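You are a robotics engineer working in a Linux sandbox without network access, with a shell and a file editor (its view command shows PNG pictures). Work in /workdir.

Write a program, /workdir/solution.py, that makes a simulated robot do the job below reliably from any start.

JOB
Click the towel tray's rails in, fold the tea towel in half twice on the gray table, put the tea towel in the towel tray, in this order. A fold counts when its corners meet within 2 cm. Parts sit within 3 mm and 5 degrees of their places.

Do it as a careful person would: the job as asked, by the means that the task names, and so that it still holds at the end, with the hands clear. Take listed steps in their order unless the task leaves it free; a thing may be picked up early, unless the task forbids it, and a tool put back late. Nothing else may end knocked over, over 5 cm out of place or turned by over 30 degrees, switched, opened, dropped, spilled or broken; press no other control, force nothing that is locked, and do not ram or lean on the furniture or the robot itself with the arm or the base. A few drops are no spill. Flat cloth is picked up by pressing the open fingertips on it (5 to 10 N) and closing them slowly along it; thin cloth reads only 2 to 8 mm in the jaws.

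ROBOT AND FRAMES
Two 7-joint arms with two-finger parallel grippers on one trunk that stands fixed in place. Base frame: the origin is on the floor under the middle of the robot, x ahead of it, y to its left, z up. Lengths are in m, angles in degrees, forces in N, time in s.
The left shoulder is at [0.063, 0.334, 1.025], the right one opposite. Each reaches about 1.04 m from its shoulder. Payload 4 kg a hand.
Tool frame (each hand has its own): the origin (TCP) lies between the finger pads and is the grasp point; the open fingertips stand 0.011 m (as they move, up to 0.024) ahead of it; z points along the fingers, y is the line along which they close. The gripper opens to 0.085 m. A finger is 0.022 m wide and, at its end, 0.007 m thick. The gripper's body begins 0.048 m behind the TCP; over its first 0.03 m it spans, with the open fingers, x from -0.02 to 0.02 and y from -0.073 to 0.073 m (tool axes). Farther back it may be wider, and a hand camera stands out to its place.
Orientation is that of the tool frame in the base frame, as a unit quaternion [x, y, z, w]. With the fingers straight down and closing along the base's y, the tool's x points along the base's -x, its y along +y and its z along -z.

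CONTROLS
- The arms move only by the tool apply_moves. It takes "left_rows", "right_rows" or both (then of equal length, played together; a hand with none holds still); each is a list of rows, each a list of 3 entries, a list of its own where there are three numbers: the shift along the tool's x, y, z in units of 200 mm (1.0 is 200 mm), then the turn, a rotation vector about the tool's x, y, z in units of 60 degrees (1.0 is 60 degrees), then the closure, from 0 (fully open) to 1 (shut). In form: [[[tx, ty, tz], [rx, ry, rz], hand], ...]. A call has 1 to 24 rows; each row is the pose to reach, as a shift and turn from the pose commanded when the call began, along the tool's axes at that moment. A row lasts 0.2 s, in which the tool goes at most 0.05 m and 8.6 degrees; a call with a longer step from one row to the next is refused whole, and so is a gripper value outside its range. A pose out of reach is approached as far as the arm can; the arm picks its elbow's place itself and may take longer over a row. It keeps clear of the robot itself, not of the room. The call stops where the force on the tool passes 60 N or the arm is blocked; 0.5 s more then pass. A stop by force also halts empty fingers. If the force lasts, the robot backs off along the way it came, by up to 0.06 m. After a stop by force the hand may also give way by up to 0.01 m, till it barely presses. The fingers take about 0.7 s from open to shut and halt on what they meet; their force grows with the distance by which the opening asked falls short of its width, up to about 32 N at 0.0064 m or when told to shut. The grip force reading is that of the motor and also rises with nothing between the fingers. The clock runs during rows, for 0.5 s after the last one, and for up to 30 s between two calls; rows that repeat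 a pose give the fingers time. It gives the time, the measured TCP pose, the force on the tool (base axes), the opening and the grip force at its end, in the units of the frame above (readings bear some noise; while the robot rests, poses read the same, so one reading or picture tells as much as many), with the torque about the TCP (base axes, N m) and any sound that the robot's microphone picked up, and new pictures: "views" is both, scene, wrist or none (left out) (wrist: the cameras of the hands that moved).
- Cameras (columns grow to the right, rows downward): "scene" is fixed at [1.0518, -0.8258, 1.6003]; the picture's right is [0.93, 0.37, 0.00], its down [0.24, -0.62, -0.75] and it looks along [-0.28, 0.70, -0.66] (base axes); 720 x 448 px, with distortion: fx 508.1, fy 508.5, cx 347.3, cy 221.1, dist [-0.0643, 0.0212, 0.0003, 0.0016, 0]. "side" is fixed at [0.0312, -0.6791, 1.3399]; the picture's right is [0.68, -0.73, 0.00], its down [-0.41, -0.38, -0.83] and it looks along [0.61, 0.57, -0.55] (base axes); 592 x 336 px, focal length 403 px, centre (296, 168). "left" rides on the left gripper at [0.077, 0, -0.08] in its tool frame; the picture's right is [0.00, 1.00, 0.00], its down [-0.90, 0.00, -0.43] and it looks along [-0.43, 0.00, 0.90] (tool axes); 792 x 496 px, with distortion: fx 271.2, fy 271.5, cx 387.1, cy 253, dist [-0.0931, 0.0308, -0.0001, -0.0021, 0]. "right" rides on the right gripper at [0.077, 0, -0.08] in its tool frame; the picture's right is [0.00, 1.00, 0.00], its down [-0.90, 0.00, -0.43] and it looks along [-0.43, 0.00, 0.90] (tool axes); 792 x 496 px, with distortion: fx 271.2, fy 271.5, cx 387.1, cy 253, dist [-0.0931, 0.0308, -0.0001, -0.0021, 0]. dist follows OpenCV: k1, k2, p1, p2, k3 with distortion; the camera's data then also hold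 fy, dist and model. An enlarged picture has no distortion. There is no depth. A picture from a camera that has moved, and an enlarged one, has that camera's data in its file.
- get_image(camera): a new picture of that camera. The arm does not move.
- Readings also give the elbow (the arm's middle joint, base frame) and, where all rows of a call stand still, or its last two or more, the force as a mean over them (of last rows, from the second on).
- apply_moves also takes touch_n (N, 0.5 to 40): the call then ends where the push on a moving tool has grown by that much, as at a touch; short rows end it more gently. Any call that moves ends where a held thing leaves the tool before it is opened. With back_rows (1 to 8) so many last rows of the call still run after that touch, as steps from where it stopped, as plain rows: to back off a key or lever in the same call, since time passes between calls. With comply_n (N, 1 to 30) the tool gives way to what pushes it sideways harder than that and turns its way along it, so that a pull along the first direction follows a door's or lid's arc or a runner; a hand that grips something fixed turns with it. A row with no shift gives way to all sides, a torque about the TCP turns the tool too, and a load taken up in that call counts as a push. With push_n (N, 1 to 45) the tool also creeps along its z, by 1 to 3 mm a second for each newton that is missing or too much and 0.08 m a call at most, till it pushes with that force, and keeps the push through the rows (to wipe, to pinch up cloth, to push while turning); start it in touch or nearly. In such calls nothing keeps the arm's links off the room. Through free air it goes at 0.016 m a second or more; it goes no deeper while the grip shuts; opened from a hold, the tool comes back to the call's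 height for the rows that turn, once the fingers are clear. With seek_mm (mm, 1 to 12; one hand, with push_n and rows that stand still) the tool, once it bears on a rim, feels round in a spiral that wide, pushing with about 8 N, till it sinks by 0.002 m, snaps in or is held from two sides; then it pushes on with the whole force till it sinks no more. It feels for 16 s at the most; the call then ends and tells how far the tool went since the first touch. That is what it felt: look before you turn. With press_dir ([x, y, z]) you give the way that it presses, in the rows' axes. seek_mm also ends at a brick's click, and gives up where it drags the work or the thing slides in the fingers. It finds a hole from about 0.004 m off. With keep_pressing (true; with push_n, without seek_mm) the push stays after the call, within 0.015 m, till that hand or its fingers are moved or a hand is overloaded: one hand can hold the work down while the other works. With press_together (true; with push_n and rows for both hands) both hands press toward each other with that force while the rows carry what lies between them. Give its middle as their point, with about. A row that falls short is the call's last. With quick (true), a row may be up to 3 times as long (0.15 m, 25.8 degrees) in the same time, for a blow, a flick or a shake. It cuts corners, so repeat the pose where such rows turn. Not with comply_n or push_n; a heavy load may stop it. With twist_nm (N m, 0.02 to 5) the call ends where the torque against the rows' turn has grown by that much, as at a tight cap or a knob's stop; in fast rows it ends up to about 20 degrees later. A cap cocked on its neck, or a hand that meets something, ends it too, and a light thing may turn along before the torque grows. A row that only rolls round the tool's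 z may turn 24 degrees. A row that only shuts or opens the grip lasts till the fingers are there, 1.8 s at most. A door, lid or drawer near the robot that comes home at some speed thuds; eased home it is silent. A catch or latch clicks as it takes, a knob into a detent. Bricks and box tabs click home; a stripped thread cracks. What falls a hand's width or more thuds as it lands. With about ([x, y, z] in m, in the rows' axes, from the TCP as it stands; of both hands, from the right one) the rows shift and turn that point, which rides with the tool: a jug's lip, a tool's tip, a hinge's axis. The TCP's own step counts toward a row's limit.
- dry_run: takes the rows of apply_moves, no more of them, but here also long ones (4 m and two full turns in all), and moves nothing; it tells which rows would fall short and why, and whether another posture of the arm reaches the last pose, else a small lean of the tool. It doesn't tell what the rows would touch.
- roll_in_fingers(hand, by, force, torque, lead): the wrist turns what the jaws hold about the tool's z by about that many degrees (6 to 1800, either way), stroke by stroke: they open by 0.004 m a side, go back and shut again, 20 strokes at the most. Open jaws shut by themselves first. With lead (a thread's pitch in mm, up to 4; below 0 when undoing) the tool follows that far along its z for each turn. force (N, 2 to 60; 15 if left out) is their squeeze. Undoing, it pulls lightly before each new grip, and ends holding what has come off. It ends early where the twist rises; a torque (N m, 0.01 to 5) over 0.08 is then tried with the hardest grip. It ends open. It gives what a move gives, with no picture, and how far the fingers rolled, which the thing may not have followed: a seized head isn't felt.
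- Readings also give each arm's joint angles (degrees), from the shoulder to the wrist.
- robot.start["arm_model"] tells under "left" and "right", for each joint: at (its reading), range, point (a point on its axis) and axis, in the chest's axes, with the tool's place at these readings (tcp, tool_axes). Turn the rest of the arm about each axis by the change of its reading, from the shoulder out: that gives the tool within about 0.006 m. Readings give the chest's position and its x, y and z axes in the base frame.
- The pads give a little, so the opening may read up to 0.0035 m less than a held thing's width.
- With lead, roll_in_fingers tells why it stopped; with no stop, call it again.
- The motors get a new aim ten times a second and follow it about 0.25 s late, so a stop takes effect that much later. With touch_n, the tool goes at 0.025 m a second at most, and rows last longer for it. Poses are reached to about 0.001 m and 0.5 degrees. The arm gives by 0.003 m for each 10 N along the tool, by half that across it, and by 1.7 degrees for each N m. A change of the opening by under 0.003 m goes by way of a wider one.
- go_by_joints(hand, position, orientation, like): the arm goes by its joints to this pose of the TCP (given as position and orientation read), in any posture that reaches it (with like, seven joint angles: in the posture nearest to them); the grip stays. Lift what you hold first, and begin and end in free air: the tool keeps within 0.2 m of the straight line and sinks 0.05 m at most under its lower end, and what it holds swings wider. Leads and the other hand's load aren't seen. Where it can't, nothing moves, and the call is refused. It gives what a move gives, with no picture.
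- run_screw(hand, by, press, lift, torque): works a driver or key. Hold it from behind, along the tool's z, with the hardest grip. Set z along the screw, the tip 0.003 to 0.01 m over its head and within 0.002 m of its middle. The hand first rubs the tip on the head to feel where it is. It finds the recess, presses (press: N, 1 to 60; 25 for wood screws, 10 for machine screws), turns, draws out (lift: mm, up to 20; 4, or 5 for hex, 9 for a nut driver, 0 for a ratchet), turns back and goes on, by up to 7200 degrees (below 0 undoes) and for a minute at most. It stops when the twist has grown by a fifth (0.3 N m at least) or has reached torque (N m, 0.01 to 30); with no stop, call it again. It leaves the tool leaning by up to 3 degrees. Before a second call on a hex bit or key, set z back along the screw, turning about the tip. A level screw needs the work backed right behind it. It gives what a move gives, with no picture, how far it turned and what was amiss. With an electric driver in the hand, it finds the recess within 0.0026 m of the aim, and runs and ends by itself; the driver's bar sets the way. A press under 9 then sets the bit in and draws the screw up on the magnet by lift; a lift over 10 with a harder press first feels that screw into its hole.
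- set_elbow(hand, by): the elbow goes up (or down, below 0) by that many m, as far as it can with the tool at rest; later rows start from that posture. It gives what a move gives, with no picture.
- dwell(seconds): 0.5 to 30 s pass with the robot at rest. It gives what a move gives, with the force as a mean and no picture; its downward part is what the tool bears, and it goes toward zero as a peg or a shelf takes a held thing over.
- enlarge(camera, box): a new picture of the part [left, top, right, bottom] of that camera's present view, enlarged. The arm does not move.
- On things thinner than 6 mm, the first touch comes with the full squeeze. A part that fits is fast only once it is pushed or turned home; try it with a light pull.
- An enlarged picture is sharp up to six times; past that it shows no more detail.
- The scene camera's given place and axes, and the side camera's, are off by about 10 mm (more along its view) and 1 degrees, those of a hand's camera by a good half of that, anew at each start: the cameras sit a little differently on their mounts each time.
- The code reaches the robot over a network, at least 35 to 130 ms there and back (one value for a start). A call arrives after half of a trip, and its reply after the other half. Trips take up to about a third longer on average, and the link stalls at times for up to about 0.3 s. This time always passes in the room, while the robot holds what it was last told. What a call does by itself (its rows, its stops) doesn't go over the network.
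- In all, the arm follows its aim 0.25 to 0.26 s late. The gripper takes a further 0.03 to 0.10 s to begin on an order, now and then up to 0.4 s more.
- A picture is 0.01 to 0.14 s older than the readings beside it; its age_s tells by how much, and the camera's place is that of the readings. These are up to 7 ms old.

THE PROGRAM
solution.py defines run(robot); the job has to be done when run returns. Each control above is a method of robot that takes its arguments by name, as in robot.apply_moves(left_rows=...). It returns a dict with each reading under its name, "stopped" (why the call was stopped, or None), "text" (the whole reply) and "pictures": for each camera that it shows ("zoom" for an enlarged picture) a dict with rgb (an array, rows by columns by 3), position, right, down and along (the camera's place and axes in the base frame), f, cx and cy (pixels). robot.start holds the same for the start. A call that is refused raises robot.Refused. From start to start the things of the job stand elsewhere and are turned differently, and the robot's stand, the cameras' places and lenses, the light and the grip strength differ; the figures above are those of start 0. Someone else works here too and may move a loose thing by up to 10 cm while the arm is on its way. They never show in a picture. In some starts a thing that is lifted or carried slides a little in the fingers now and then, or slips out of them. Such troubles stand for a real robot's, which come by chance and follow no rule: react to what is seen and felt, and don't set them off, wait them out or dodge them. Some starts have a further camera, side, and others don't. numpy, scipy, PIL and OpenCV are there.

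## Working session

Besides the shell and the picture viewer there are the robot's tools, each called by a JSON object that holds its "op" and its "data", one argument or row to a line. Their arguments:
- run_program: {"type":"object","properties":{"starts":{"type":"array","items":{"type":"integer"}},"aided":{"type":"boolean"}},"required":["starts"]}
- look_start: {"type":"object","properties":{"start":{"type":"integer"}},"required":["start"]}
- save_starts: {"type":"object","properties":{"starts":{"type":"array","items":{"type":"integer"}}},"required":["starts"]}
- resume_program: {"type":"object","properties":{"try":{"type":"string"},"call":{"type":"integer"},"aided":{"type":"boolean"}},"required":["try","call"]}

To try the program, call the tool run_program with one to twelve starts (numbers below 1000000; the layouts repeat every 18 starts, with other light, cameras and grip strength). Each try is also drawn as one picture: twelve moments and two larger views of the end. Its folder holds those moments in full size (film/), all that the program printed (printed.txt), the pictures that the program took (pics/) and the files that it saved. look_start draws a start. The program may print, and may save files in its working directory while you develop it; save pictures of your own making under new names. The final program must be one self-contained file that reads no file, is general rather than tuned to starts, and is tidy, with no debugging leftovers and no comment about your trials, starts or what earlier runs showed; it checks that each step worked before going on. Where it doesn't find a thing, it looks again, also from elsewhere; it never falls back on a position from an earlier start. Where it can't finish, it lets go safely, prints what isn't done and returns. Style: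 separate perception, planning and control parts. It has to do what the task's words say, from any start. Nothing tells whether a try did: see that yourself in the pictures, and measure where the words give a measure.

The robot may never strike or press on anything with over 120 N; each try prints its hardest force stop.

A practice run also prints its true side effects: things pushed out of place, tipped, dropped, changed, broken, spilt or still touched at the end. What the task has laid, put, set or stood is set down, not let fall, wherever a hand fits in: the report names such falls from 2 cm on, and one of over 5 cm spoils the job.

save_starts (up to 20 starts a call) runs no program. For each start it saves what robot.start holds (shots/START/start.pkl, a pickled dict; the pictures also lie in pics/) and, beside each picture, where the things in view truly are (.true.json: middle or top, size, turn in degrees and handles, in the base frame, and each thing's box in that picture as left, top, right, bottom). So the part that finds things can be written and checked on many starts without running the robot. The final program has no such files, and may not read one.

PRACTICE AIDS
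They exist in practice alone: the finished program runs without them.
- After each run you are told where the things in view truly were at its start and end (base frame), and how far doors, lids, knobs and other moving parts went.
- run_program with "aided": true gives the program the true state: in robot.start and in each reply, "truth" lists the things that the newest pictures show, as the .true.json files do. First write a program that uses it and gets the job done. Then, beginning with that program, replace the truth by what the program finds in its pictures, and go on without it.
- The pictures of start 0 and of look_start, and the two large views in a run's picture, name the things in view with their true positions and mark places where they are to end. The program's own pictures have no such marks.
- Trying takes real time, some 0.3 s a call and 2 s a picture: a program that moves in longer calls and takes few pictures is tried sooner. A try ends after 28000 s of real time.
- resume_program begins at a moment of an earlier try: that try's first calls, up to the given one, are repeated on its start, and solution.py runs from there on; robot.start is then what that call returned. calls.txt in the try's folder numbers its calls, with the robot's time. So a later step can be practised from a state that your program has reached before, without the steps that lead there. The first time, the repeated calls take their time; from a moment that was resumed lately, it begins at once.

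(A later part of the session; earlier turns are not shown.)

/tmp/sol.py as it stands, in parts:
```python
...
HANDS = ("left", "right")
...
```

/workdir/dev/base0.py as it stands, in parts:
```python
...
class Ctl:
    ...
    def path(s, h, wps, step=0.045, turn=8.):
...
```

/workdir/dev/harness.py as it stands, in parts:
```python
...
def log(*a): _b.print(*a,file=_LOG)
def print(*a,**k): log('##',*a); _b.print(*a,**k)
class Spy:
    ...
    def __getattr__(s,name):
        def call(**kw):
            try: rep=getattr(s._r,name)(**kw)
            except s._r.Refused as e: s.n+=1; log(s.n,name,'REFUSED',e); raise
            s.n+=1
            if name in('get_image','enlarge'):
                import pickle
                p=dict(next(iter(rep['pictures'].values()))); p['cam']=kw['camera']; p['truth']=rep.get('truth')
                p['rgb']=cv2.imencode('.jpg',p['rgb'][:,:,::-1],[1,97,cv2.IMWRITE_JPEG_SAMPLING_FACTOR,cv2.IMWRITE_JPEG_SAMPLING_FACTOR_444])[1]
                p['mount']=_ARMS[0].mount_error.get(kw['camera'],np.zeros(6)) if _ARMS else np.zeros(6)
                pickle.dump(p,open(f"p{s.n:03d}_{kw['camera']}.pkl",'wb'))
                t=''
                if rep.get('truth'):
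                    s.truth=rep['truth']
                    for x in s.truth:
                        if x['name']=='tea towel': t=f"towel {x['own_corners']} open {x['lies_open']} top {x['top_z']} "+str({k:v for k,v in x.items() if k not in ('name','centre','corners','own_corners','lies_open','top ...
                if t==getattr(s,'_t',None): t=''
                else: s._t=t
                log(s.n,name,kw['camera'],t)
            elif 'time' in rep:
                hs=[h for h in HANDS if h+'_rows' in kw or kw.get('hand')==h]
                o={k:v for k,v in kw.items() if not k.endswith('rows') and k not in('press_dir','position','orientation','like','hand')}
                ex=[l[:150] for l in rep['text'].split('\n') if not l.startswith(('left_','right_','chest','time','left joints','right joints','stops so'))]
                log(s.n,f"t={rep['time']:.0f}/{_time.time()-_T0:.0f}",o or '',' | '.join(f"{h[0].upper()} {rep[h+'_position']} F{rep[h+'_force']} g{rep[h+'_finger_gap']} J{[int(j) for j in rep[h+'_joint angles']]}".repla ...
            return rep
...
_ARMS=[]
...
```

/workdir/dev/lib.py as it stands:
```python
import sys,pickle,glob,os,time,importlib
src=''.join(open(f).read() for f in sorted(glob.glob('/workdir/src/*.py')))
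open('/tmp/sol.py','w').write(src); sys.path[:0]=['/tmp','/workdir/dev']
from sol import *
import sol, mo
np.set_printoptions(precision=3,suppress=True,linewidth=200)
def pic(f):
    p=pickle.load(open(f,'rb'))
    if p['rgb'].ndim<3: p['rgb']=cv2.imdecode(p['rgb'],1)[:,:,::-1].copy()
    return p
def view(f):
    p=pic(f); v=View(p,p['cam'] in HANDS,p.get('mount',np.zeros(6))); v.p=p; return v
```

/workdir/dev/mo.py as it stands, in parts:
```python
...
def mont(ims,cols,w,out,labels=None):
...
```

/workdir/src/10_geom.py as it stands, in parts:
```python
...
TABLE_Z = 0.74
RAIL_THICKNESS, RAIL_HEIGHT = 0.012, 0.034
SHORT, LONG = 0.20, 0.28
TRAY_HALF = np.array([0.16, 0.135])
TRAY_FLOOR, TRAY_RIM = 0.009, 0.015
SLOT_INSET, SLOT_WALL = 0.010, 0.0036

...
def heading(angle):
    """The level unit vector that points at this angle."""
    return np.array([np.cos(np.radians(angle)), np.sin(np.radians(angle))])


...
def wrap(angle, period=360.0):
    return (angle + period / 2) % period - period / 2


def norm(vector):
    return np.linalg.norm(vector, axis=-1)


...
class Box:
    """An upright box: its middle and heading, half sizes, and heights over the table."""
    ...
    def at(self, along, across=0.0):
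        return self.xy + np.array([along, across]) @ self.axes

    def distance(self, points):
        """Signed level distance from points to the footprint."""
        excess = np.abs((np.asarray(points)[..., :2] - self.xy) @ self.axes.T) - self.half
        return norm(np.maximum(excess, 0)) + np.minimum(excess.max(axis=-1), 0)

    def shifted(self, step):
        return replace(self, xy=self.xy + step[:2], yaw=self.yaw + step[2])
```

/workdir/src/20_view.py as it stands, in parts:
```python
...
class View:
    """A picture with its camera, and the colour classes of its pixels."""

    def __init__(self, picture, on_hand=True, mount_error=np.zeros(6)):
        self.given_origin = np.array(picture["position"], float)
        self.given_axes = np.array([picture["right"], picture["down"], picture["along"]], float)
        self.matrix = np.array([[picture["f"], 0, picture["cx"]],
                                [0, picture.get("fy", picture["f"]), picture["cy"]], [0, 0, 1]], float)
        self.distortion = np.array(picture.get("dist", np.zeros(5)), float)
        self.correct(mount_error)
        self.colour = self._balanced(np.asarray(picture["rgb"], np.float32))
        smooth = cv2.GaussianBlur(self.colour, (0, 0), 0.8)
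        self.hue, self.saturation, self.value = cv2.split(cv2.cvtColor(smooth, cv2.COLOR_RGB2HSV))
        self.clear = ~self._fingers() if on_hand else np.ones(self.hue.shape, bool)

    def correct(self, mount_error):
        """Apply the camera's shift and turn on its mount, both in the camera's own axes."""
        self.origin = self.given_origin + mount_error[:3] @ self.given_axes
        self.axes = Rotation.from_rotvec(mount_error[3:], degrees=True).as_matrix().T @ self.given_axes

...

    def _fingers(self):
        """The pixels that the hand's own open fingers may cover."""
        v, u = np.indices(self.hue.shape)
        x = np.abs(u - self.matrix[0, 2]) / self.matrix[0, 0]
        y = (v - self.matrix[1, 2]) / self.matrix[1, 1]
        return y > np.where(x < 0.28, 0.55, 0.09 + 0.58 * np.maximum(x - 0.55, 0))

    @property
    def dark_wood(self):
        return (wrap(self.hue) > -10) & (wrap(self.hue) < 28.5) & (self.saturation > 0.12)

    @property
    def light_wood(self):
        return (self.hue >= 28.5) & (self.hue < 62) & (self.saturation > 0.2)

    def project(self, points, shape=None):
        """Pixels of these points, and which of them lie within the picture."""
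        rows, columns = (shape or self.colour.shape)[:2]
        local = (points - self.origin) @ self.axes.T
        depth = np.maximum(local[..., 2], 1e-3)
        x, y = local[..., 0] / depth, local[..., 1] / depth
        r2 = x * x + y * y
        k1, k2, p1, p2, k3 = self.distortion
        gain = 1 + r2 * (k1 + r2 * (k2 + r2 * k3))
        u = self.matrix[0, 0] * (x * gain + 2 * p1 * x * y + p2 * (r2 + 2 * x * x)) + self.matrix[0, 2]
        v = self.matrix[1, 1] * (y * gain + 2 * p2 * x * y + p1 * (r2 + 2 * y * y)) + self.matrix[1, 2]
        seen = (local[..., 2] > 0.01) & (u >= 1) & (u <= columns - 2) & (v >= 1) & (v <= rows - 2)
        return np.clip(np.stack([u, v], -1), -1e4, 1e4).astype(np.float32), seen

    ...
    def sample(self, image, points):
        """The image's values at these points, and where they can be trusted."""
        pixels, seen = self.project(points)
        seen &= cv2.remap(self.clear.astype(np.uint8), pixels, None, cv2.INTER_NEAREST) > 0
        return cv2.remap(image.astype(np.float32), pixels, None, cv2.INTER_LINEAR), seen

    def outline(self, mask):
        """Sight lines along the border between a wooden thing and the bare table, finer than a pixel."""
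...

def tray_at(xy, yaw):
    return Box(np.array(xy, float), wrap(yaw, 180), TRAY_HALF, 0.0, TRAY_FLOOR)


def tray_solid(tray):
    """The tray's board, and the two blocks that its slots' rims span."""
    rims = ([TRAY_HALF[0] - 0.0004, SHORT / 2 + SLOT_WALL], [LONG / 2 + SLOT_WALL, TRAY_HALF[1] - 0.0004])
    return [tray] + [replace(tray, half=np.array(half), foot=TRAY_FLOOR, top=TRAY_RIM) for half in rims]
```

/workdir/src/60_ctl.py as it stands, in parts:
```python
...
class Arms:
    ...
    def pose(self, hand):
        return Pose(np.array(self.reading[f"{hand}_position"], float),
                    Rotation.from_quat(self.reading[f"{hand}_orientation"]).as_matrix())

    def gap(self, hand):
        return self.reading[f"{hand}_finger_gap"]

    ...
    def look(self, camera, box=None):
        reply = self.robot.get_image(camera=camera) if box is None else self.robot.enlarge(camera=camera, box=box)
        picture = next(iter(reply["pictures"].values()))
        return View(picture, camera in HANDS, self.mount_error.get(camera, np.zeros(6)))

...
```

View /workdir/v/m.png

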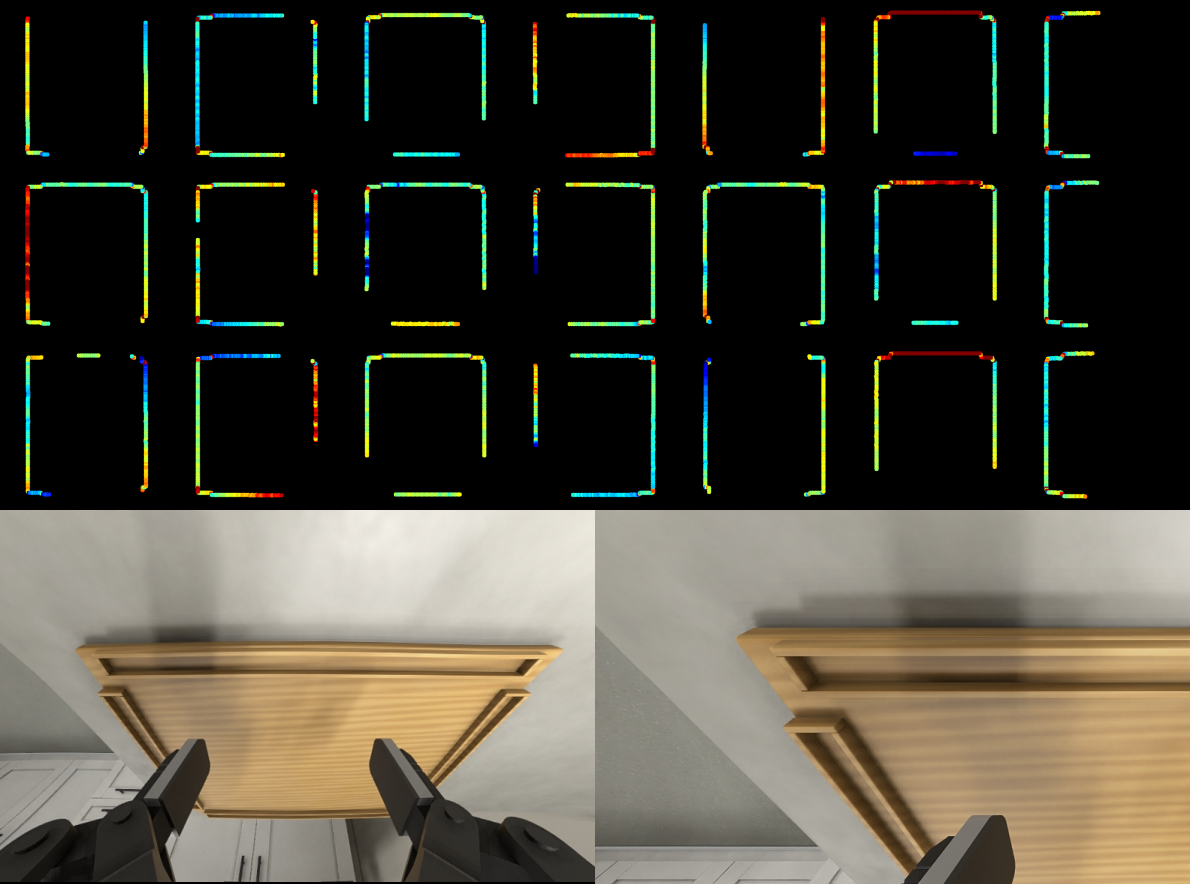

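```bash
cd /workdir; python - <<'E'
s=open('src/10_geom.py').read()
s=s.replace("SLOT_INSET, SLOT_WALL = 0.010, 0.0036","SLOT_INSET, SLOT_WALL = 0.009, 0.0036")
open('src/10_geom.py','w').write(s)
s=open('src/20_view.py').read()
s=s[:s.index("def tray_at")]
s=s.replace("on_hand=True, mount","finger_gap=None, mount").replace("~self._fingers() if on_hand else np.ones(self.hue.shape, bool)","np.ones(self.hue.shape, bool) if finger_gap is None else ~self._fingers(finger_gap)")
s=s.replace("def _fingers(self):","def _fingers(self, gap):").replace("own open fingers","own fingers").replace("np.where(x < 0.28, 0.55, 0.09 + 0.58 * np.maximum(x - 0.55, 0))","np.where(x < 5 * gap - 0.14, 0.55, 0.09 + 0.58 * np.maximum(x - 5 * gap - 0.13, 0))")
s=s.replace('''    def project(self''','''    @property
    def greenness(self):
        """About 1 on the towel's green, and 0 on gray, white and wood."""
        red, green, blue = cv2.split(cv2.GaussianBlur(self.colour, (0, 0), 0.7))
        return np.clip((green - red) / (green + 0.1) / 0.3, 0, 1) * (green > blue - 0.02)

    def project(self''')
open('src/20_view.py','w').write(s)
s=open('src/60_ctl.py').read()
s=s.replace("        return View(picture, camera in HANDS, self.mount_error.get(camera, np.zeros(6)))","        return View(picture, self.gap(camera), self.mount_error[camera]) if camera in HANDS else View(picture)")
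open('src/60_ctl.py','w').write(s)
s=open('dev/lib.py').read()
s=s.replace("p['cam'] in HANDS,","p.get('gap',0.085) if p['cam'] in HANDS else None,")
open('dev/lib.py','w').write(s)
s=open('dev/harness.py').read()
s=s.replace("                pickle.dump(","                if _ARMS and kw['camera'] in HANDS: p['gap']=_ARMS[0].gap(kw['camera']); q=_ARMS[0].pose(kw['camera']); p['tool']=(q.position,q.axes)\n                pickle.dump(")
open('dev/harness.py','w').write(s)
E
cat > src/22_parts.py <<'E'
class Grid:
    """A map of the table: rows run along x and columns along y."""

    def __init__(self, cell):
        self.cell = cell
        self.corner = np.array([0.40, -0.70])
        self.xy = self.corner + cell * np.moveaxis(np.indices((round(0.60 / cell), round(1.40 / cell))), 0, -1)

    def level(self, height):
        return np.dstack([self.xy, np.full(self.xy.shape[:2], TABLE_Z + height)])

    def index(self, points):
        cells = np.round((np.asarray(points)[..., :2] - self.corner) / self.cell).astype(int)
        return tuple(np.moveaxis(np.clip(cells, 0, np.array(self.xy.shape[:2]) - 1), -1, 0))

    def carve(self, views, masks, heights):
        """The cells that some view shows, and none denies, to be filled at all these heights."""
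        filled = np.ones(self.xy.shape[:2], bool)
        for height in heights:
            points, known = self.level(height), False
            for view, mask in zip(views, masks):
                share, seen = view.sample(mask, points)
                filled &= (share > 0.3) | ~seen
                known = known | seen
            filled &= known
        return filled


MAP = Grid(0.002)


def largest_patch(mask):
    labels, count = ndimage.label(mask)
    return labels == 1 + np.argmax(np.bincount(labels.ravel())[1:]) if count else mask


@dataclass(frozen=True)
class Table:
    """The free part of the table: its front and left edges, and where the leaflet begins."""
    front: float
    left: float
    back: float

    @property
    def wall(self):
        return self.left + 0.035


def find_table(views, things):
    """The first straight edges, seen alike in all views, that lie outside the given things."""
    def first_edge(axis, span, start, direction):
        places = MAP.xy[:, 0, 0] if axis == 0 else MAP.xy[0, :, 1]
        lengthwise = MAP.xy[..., 1 - axis]
        profiles = []
        for view in views:
            colour, seen = view.sample(view.colour, MAP.level(0.0))
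            seen &= view.sample(view.saturation, MAP.level(0.0))[0] < 0.16
            seen = ndimage.binary_erosion(seen, iterations=4) & (lengthwise > span[0]) & (lengthwise < span[1])
            shade = ndimage.gaussian_filter1d(np.log(colour.mean(axis=2) + 0.05), 5, axis=1 - axis)
            step = np.minimum(np.abs(ndimage.gaussian_filter1d(shade, 0.8, axis=axis, order=1)), 0.03)
            count = seen.sum(axis=1 - axis)
            profiles.append(np.ma.array((step * seen).sum(axis=1 - axis) / np.maximum(count, 1), mask=count < 30))
        strength = np.ma.mean(np.ma.stack(profiles), axis=0).filled(0) * ((places - start) * direction > 0)
        peaks = places[(strength == ndimage.maximum_filter1d(strength, 7)) & (strength >= 0.5 * strength.max())]
        return peaks[0] if direction > 0 else peaks[-1]

    middles = np.array([thing.xy for thing in things])
    front = first_edge(0, (middles[:, 1].min(), middles[:, 1].max()), middles[:, 0].min() - 0.02, -1)
    left = first_edge(1, (front + 0.03, front + 0.42), middles[:, 1].max(), 1)
    back = first_edge(0, (left - 0.6, left - 0.15), front + 0.36, 1)
    return Table(front, left, back)


def tray_at(xy, yaw):
    return Box(np.array(xy, float), wrap(yaw, 180), TRAY_HALF, 0.0, TRAY_FLOOR)


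def tray_solid(tray):
    """The tray's board, and the two blocks that its slots' rims span."""
    outer = TRAY_HALF - SLOT_INSET + RAIL_THICKNESS / 2 + SLOT_WALL
    rims = ([outer[0], SHORT / 2 + SLOT_WALL], [LONG / 2 + SLOT_WALL, outer[1]])
    return [tray] + [replace(tray, half=np.array(half), foot=TRAY_FLOOR, top=TRAY_RIM) for half in rims]


def rail_at(xy, yaw, length, foot=0.0, standing=True):
    width, height = (RAIL_THICKNESS, RAIL_HEIGHT) if standing else (RAIL_HEIGHT, RAIL_THICKNESS)
    return Box(np.array(xy, float), yaw, np.array([length, width]) / 2, foot, foot + height)


def stands(rail):
    return rail.half[1] < RAIL_THICKNESS


def seats(tray):
    """Where the four rails belong, in the order of the tray's leaflet: short ones first."""
    end, side = TRAY_HALF - SLOT_INSET
    return [rail_at(tray.at(-end), tray.yaw + 90, SHORT, TRAY_FLOOR),
            rail_at(tray.at(end), tray.yaw + 90, SHORT, TRAY_FLOOR),
            rail_at(tray.at(0, -side), tray.yaw, LONG, TRAY_FLOOR),
            rail_at(tray.at(0, side), tray.yaw, LONG, TRAY_FLOOR)]


def find_tray(view):
    """The tray's rough place, or None if too little of it shows."""
    wood = MAP.carve([view], [view.light_wood], [TRAY_FLOOR])
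    patch = largest_patch(ndimage.binary_opening(wood, iterations=3))
    if patch.sum() * MAP.cell ** 2 < 0.03:
        return None
    middle, sides, yaw = cv2.minAreaRect((MAP.xy[patch] * 1000).astype(np.float32))
    return tray_at(np.array(middle) / 1000, yaw if sides[0] > sides[1] else yaw + 90)


def fit_outline(views, masks, thing, solid, reach):
    """Shift and turn a thing till its solid fits the outlines. Also tells what share of them it then meets."""
    lines = [view.outline(mask)[::2] for view, mask in zip(views, masks)]
    lines = [found[np.abs(view.misses(found, solid(thing))) < reach] for view, found in zip(views, lines)]
    if sum(map(len, lines)) < 40:
        return thing, 0.0

    def misses(step):
        boxes = solid(thing.shifted(step[:3] * [1e-3, 1e-3, 1]))
        return np.concatenate([view.misses(found, boxes) * 1e3 - step[3] for view, found in zip(views, lines)])

    step = np.zeros(4)
    for loss, scale in (("soft_l1", 3.0), ("cauchy", 1.0)):
        step = least_squares(lambda s: np.append(misses(s), s * [0.05, 0.05, 0.05, 3]), step,
                             loss=loss, f_scale=scale, max_nfev=40).x
    return thing.shifted(step[:3] * [1e-3, 1e-3, 1]), np.mean(np.abs(misses(step)) < 1.5)


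def find_mount_error(views, tray, tray_known):
    """How a hand's camera sits on its mount, from several views of the tray; with the tray and the misfit."""
    lines = [view.outline(view.light_wood)[::4] for view in views]
    lines = [found[np.abs(view.misses(found, tray_solid(tray))) < 0.03] for view, found in zip(views, lines)]
    units = np.array([1e-3, 1e-3, 1e-3, 1, 1, 1, 1e-3, 1e-3, 1])
    trust = np.array([0.06] * 3 + [0.6] * 3 + [5.0 if tray_known else 0.001] * 3 + [2.0])

    def misses(step):
        boxes = tray_solid(tray.shifted((step[:9] * units)[6:]))
        for view in views:
            view.correct((step[:9] * units)[:6])
        return np.concatenate([view.misses(found, boxes) * 1e3 - step[9] for view, found in zip(views, lines)])

    if min(map(len, lines)) < 20:
        return np.zeros(6), tray, np.inf
    step = np.zeros(10)
    for loss, scale in (("soft_l1", 1.0), ("cauchy", 0.5)):
        step = least_squares(lambda s: np.append(misses(s), s * trust), step, loss=loss, f_scale=scale, max_nfev=60).x
    misfit = np.percentile(np.abs(misses(step)), 85) * 1e-3
    return (step[:9] * units)[:6], tray.shifted((step[:9] * units)[6:]), misfit


def straight_strips(points, width):
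    """Pick straight strips out of map points, longest first, as (middle, heading, length)."""
    strips = []
    while len(points) * MAP.cell ** 2 > 0.05 * width:
        bins = np.arange(-1.5, 1.5, MAP.cell)
        votes = np.array([ndimage.uniform_filter1d(np.histogram(points @ heading(yaw + 90), bins)[0].astype(float),
                                                   round(width / MAP.cell)) for yaw in np.arange(0.5, 180)])
        turn, place = np.unravel_index(np.argmax(votes), votes.shape)
        yaw, offset = turn + 0.5, bins[place]
        across, along = points @ heading(yaw + 90) - offset, points @ heading(yaw)
        inside = np.sort(along[np.abs(across) < width / 3])
        run = max(np.split(inside, np.flatnonzero(np.diff(inside) > 0.012) + 1), key=len)
        if len(run) < 10:
            break
        own = (np.abs(across) < width / 2 + 0.005) & (along > run[0] - 0.004) & (along < run[-1] + 0.004)
        if run[-1] - run[0] > 0.12 and own.sum() * MAP.cell ** 2 > 0.6 * width * (run[-1] - run[0]):
            strips.append(((run[0] + run[-1]) / 2 * heading(yaw) + (offset + across[own].mean()) * heading(yaw + 90),
                           wrap(yaw, 180), run[-1] - run[0]))
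        points = points[~own]
    return strips


def find_rails(views, far_limit):
    """All rails in these views, whether they stand on edge or lie flat."""
    masks = [ndimage.binary_dilation(view.dark_wood) for view in views]
    low = MAP.carve(views, masks, [0.010]) & (MAP.xy[..., 0] < far_limit)
    tall = low & MAP.carve(views, masks, [0.032])
    broad = ndimage.binary_opening(low, cv2.getStructuringElement(cv2.MORPH_ELLIPSE, (15, 15)))
    rails = []
    for standing, cells, width in ((False, broad, RAIL_HEIGHT), (True, tall, RAIL_THICKNESS)):
        points = MAP.xy[cells]
        for rail in rails:
            points = points[rail.distance(points) > 0.004]
        for xy, yaw, length in straight_strips(points, width):
            rail = rail_at(xy, yaw, LONG if length > (SHORT + LONG) / 2 else SHORT, standing=standing)
            if standing or tall[rail.distance(MAP.xy) < 0].mean() < 0.9:
                rails.append(rail)
    return rails


E
cd runs; cat > /tmp/t.py <<'E'
import sys; sys.path.insert(0,'/workdir/dev')
from lib import *
ims=[]
for s in (21,22,28,30):
    R=[view(f) for f in sorted(glob.glob(f'009_start{s}/p*right.pkl'))]; L=[view(f) for f in sorted(glob.glob(f'009_start{s}/p*left.pkl'))]
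    t=time.time()
    tray=find_tray(R[0]); print(tray.xy,tray.yaw)
    er,tray,m=find_mount_error(R[1:6],tray,False); print(er,tray.xy*1000,tray.yaw,m)
    el,t2,m=find_mount_error(L[:3],tray,True); print(el,t2.xy*1000,m,time.time()-t)
    for v in L: v.correct(el)
    vs=[R[1],R[3]]+L[3:6]
    rails=find_rails(vs,0.95); print(time.time()-t)
    tr=[x for x in L[4].p['truth'] if 'rail' in x['name']]
    for r in rails:
        x=min(tr,key=lambda x:norm(r.xy-x['centre'][:2]))
        r2,q=fit_outline(vs,[v.dark_wood for v in vs],r,lambda b:[b],0.008)
        print('  ',r.length,stands(r),x['name'],(r.xy-x['centre'][:2])*1000,round(wrap(r.yaw-x['yaw'],90),1),(r2.xy-x['centre'][:2])*1000,round(wrap(r2.yaw-x['yaw'],90),1),round(q,2))
    print(find_table(vs,rails+[tray]),time.time()-t)
    if s in(21,22):
      for v in L[4:6]:
        c,seen=v.sample(v.colour,MAP.level(0)); ims.append(((c*seen[...,None])[::-1,::-1,::-1]*160).clip(0,255).astype(np.uint8))
mo.mont(ims,2,700,'/workdir/v/m.png')
E
python /tmp/t.py
```

```text
[ 0.716 -0.455] 0.0
[0.001 0.003 0.012 0.313 0.054 0.046] [ 709.677 -450.62 ] 0.053663485510495594 0.00035500139020713405
[-0.    -0.002 -0.     0.354 -0.327 -0.103] [ 709.524 -450.112] 0.00029587224927188214 1.232435941696167
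1.6086571216583252
   0.28 True long rail [0.002 0.047] -0.5 [0.078 0.31 ] -0.2 0.99
   0.28 True long rail [-0.518  0.002] 0.5 [ 0.321 -0.262] 0.3 0.97
   0.2 True short rail [-0.631 -0.627] -1.5 [-0.104 -0.431] 0.4 0.99
   0.2 True short rail [-1.548  0.948] 1.5 [-0.545 -0.126] 0.5 0.99
Table(front=np.float64(0.496), left=np.float64(0.46599999999999997), back=np.float64(0.8560000000000001)) 3.517442226409912
[ 0.711 -0.356] -0.8303146362304688
[-0.001  0.003 -0.004  0.532 -0.272 -0.604] [ 711.424 -350.936] -0.016918607737725244 0.000433590898824439
[-0.003  0.004 -0.009  0.178 -0.384 -0.172] [ 710.476 -350.688] 0.0003102970261393556 1.3165137767791748
1.659780502319336
   0.2 False short rail [-3.961  6.817] -1.5 [ 2.158 11.799] -0.1 0.73
   0.28 True long rail [ 0.725 -0.448] 0.5 [ 0.545 -0.05 ] 0.2 1.0
   0.28 True long rail [ 0.994 -0.728] -0.5 [ 1.322 -0.654] -0.2 1.0
   0.2 True short rail [ 0.976 -0.962] -0.5 [ 1.13  -0.465] -0.4 0.99
Table(front=np.float64(0.496), left=np.float64(0.5680000000000001), back=np.float64(0.928)) 3.3636670112609863
[ 0.707 -0.346] 0.0
[ 0.003 -0.004  0.008  0.347  0.27   0.06 ] [ 709.302 -351.484] -0.05782285675523399 0.0004094078271668042
[-0.002 -0.006  0.006 -0.418 -0.472  0.102] [ 709.261 -351.085] 0.00031556648901466685 1.2642138004302979
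1.583747386932373
   0.28 True long rail [-0.023 -0.884] -0.5 [-0.547 -0.519] -0.1 0.97
   0.28 True long rail [-0.954 -0.587] -0.5 [-0.549 -0.703] 0.3 1.0
   0.2 True short rail [-0.991 -0.063] 0.5 [-0.455 -0.381] -0.1 0.97
   0.2 True short rail [-0.099 -1.031] -0.5 [-0.102 -0.413] 0.1 1.0
Table(front=np.float64(0.496), left=np.float64(0.5660000000000001), back=np.float64(0.8700000000000001)) 3.3673956394195557
[ 0.716 -0.404] -0.6740341186523438
[ 0.002 -0.     0.001 -0.554 -0.3   -0.568] [ 709.227 -400.428] -0.003134921958900083 0.00034360893219397915
[ 0.006 -0.001  0.004 -0.208  0.295 -0.3  ] [ 709.283 -399.889] 0.0002636210798601054 1.0923118591308594
1.4038190841674805
   0.28 True long rail [-1.117  0.49 ] -0.5 [0.052 0.174] -0.5 0.99
   0.28 True long rail [-0.142  0.053] 1.5 [ 0.391 -0.342] 0.3 0.93
   0.2 True short rail [-1.441 -0.761] 0.5 [-0.747  0.494] 0.1 0.98
   0.2 True short rail [-0.034  0.857] -0.5 [-0.628  0.812] 0.2 0.99
Table(front=np.float64(0.496), left=np.float64(0.526), back=np.float64(0.93)) 3.0749988555908203
```

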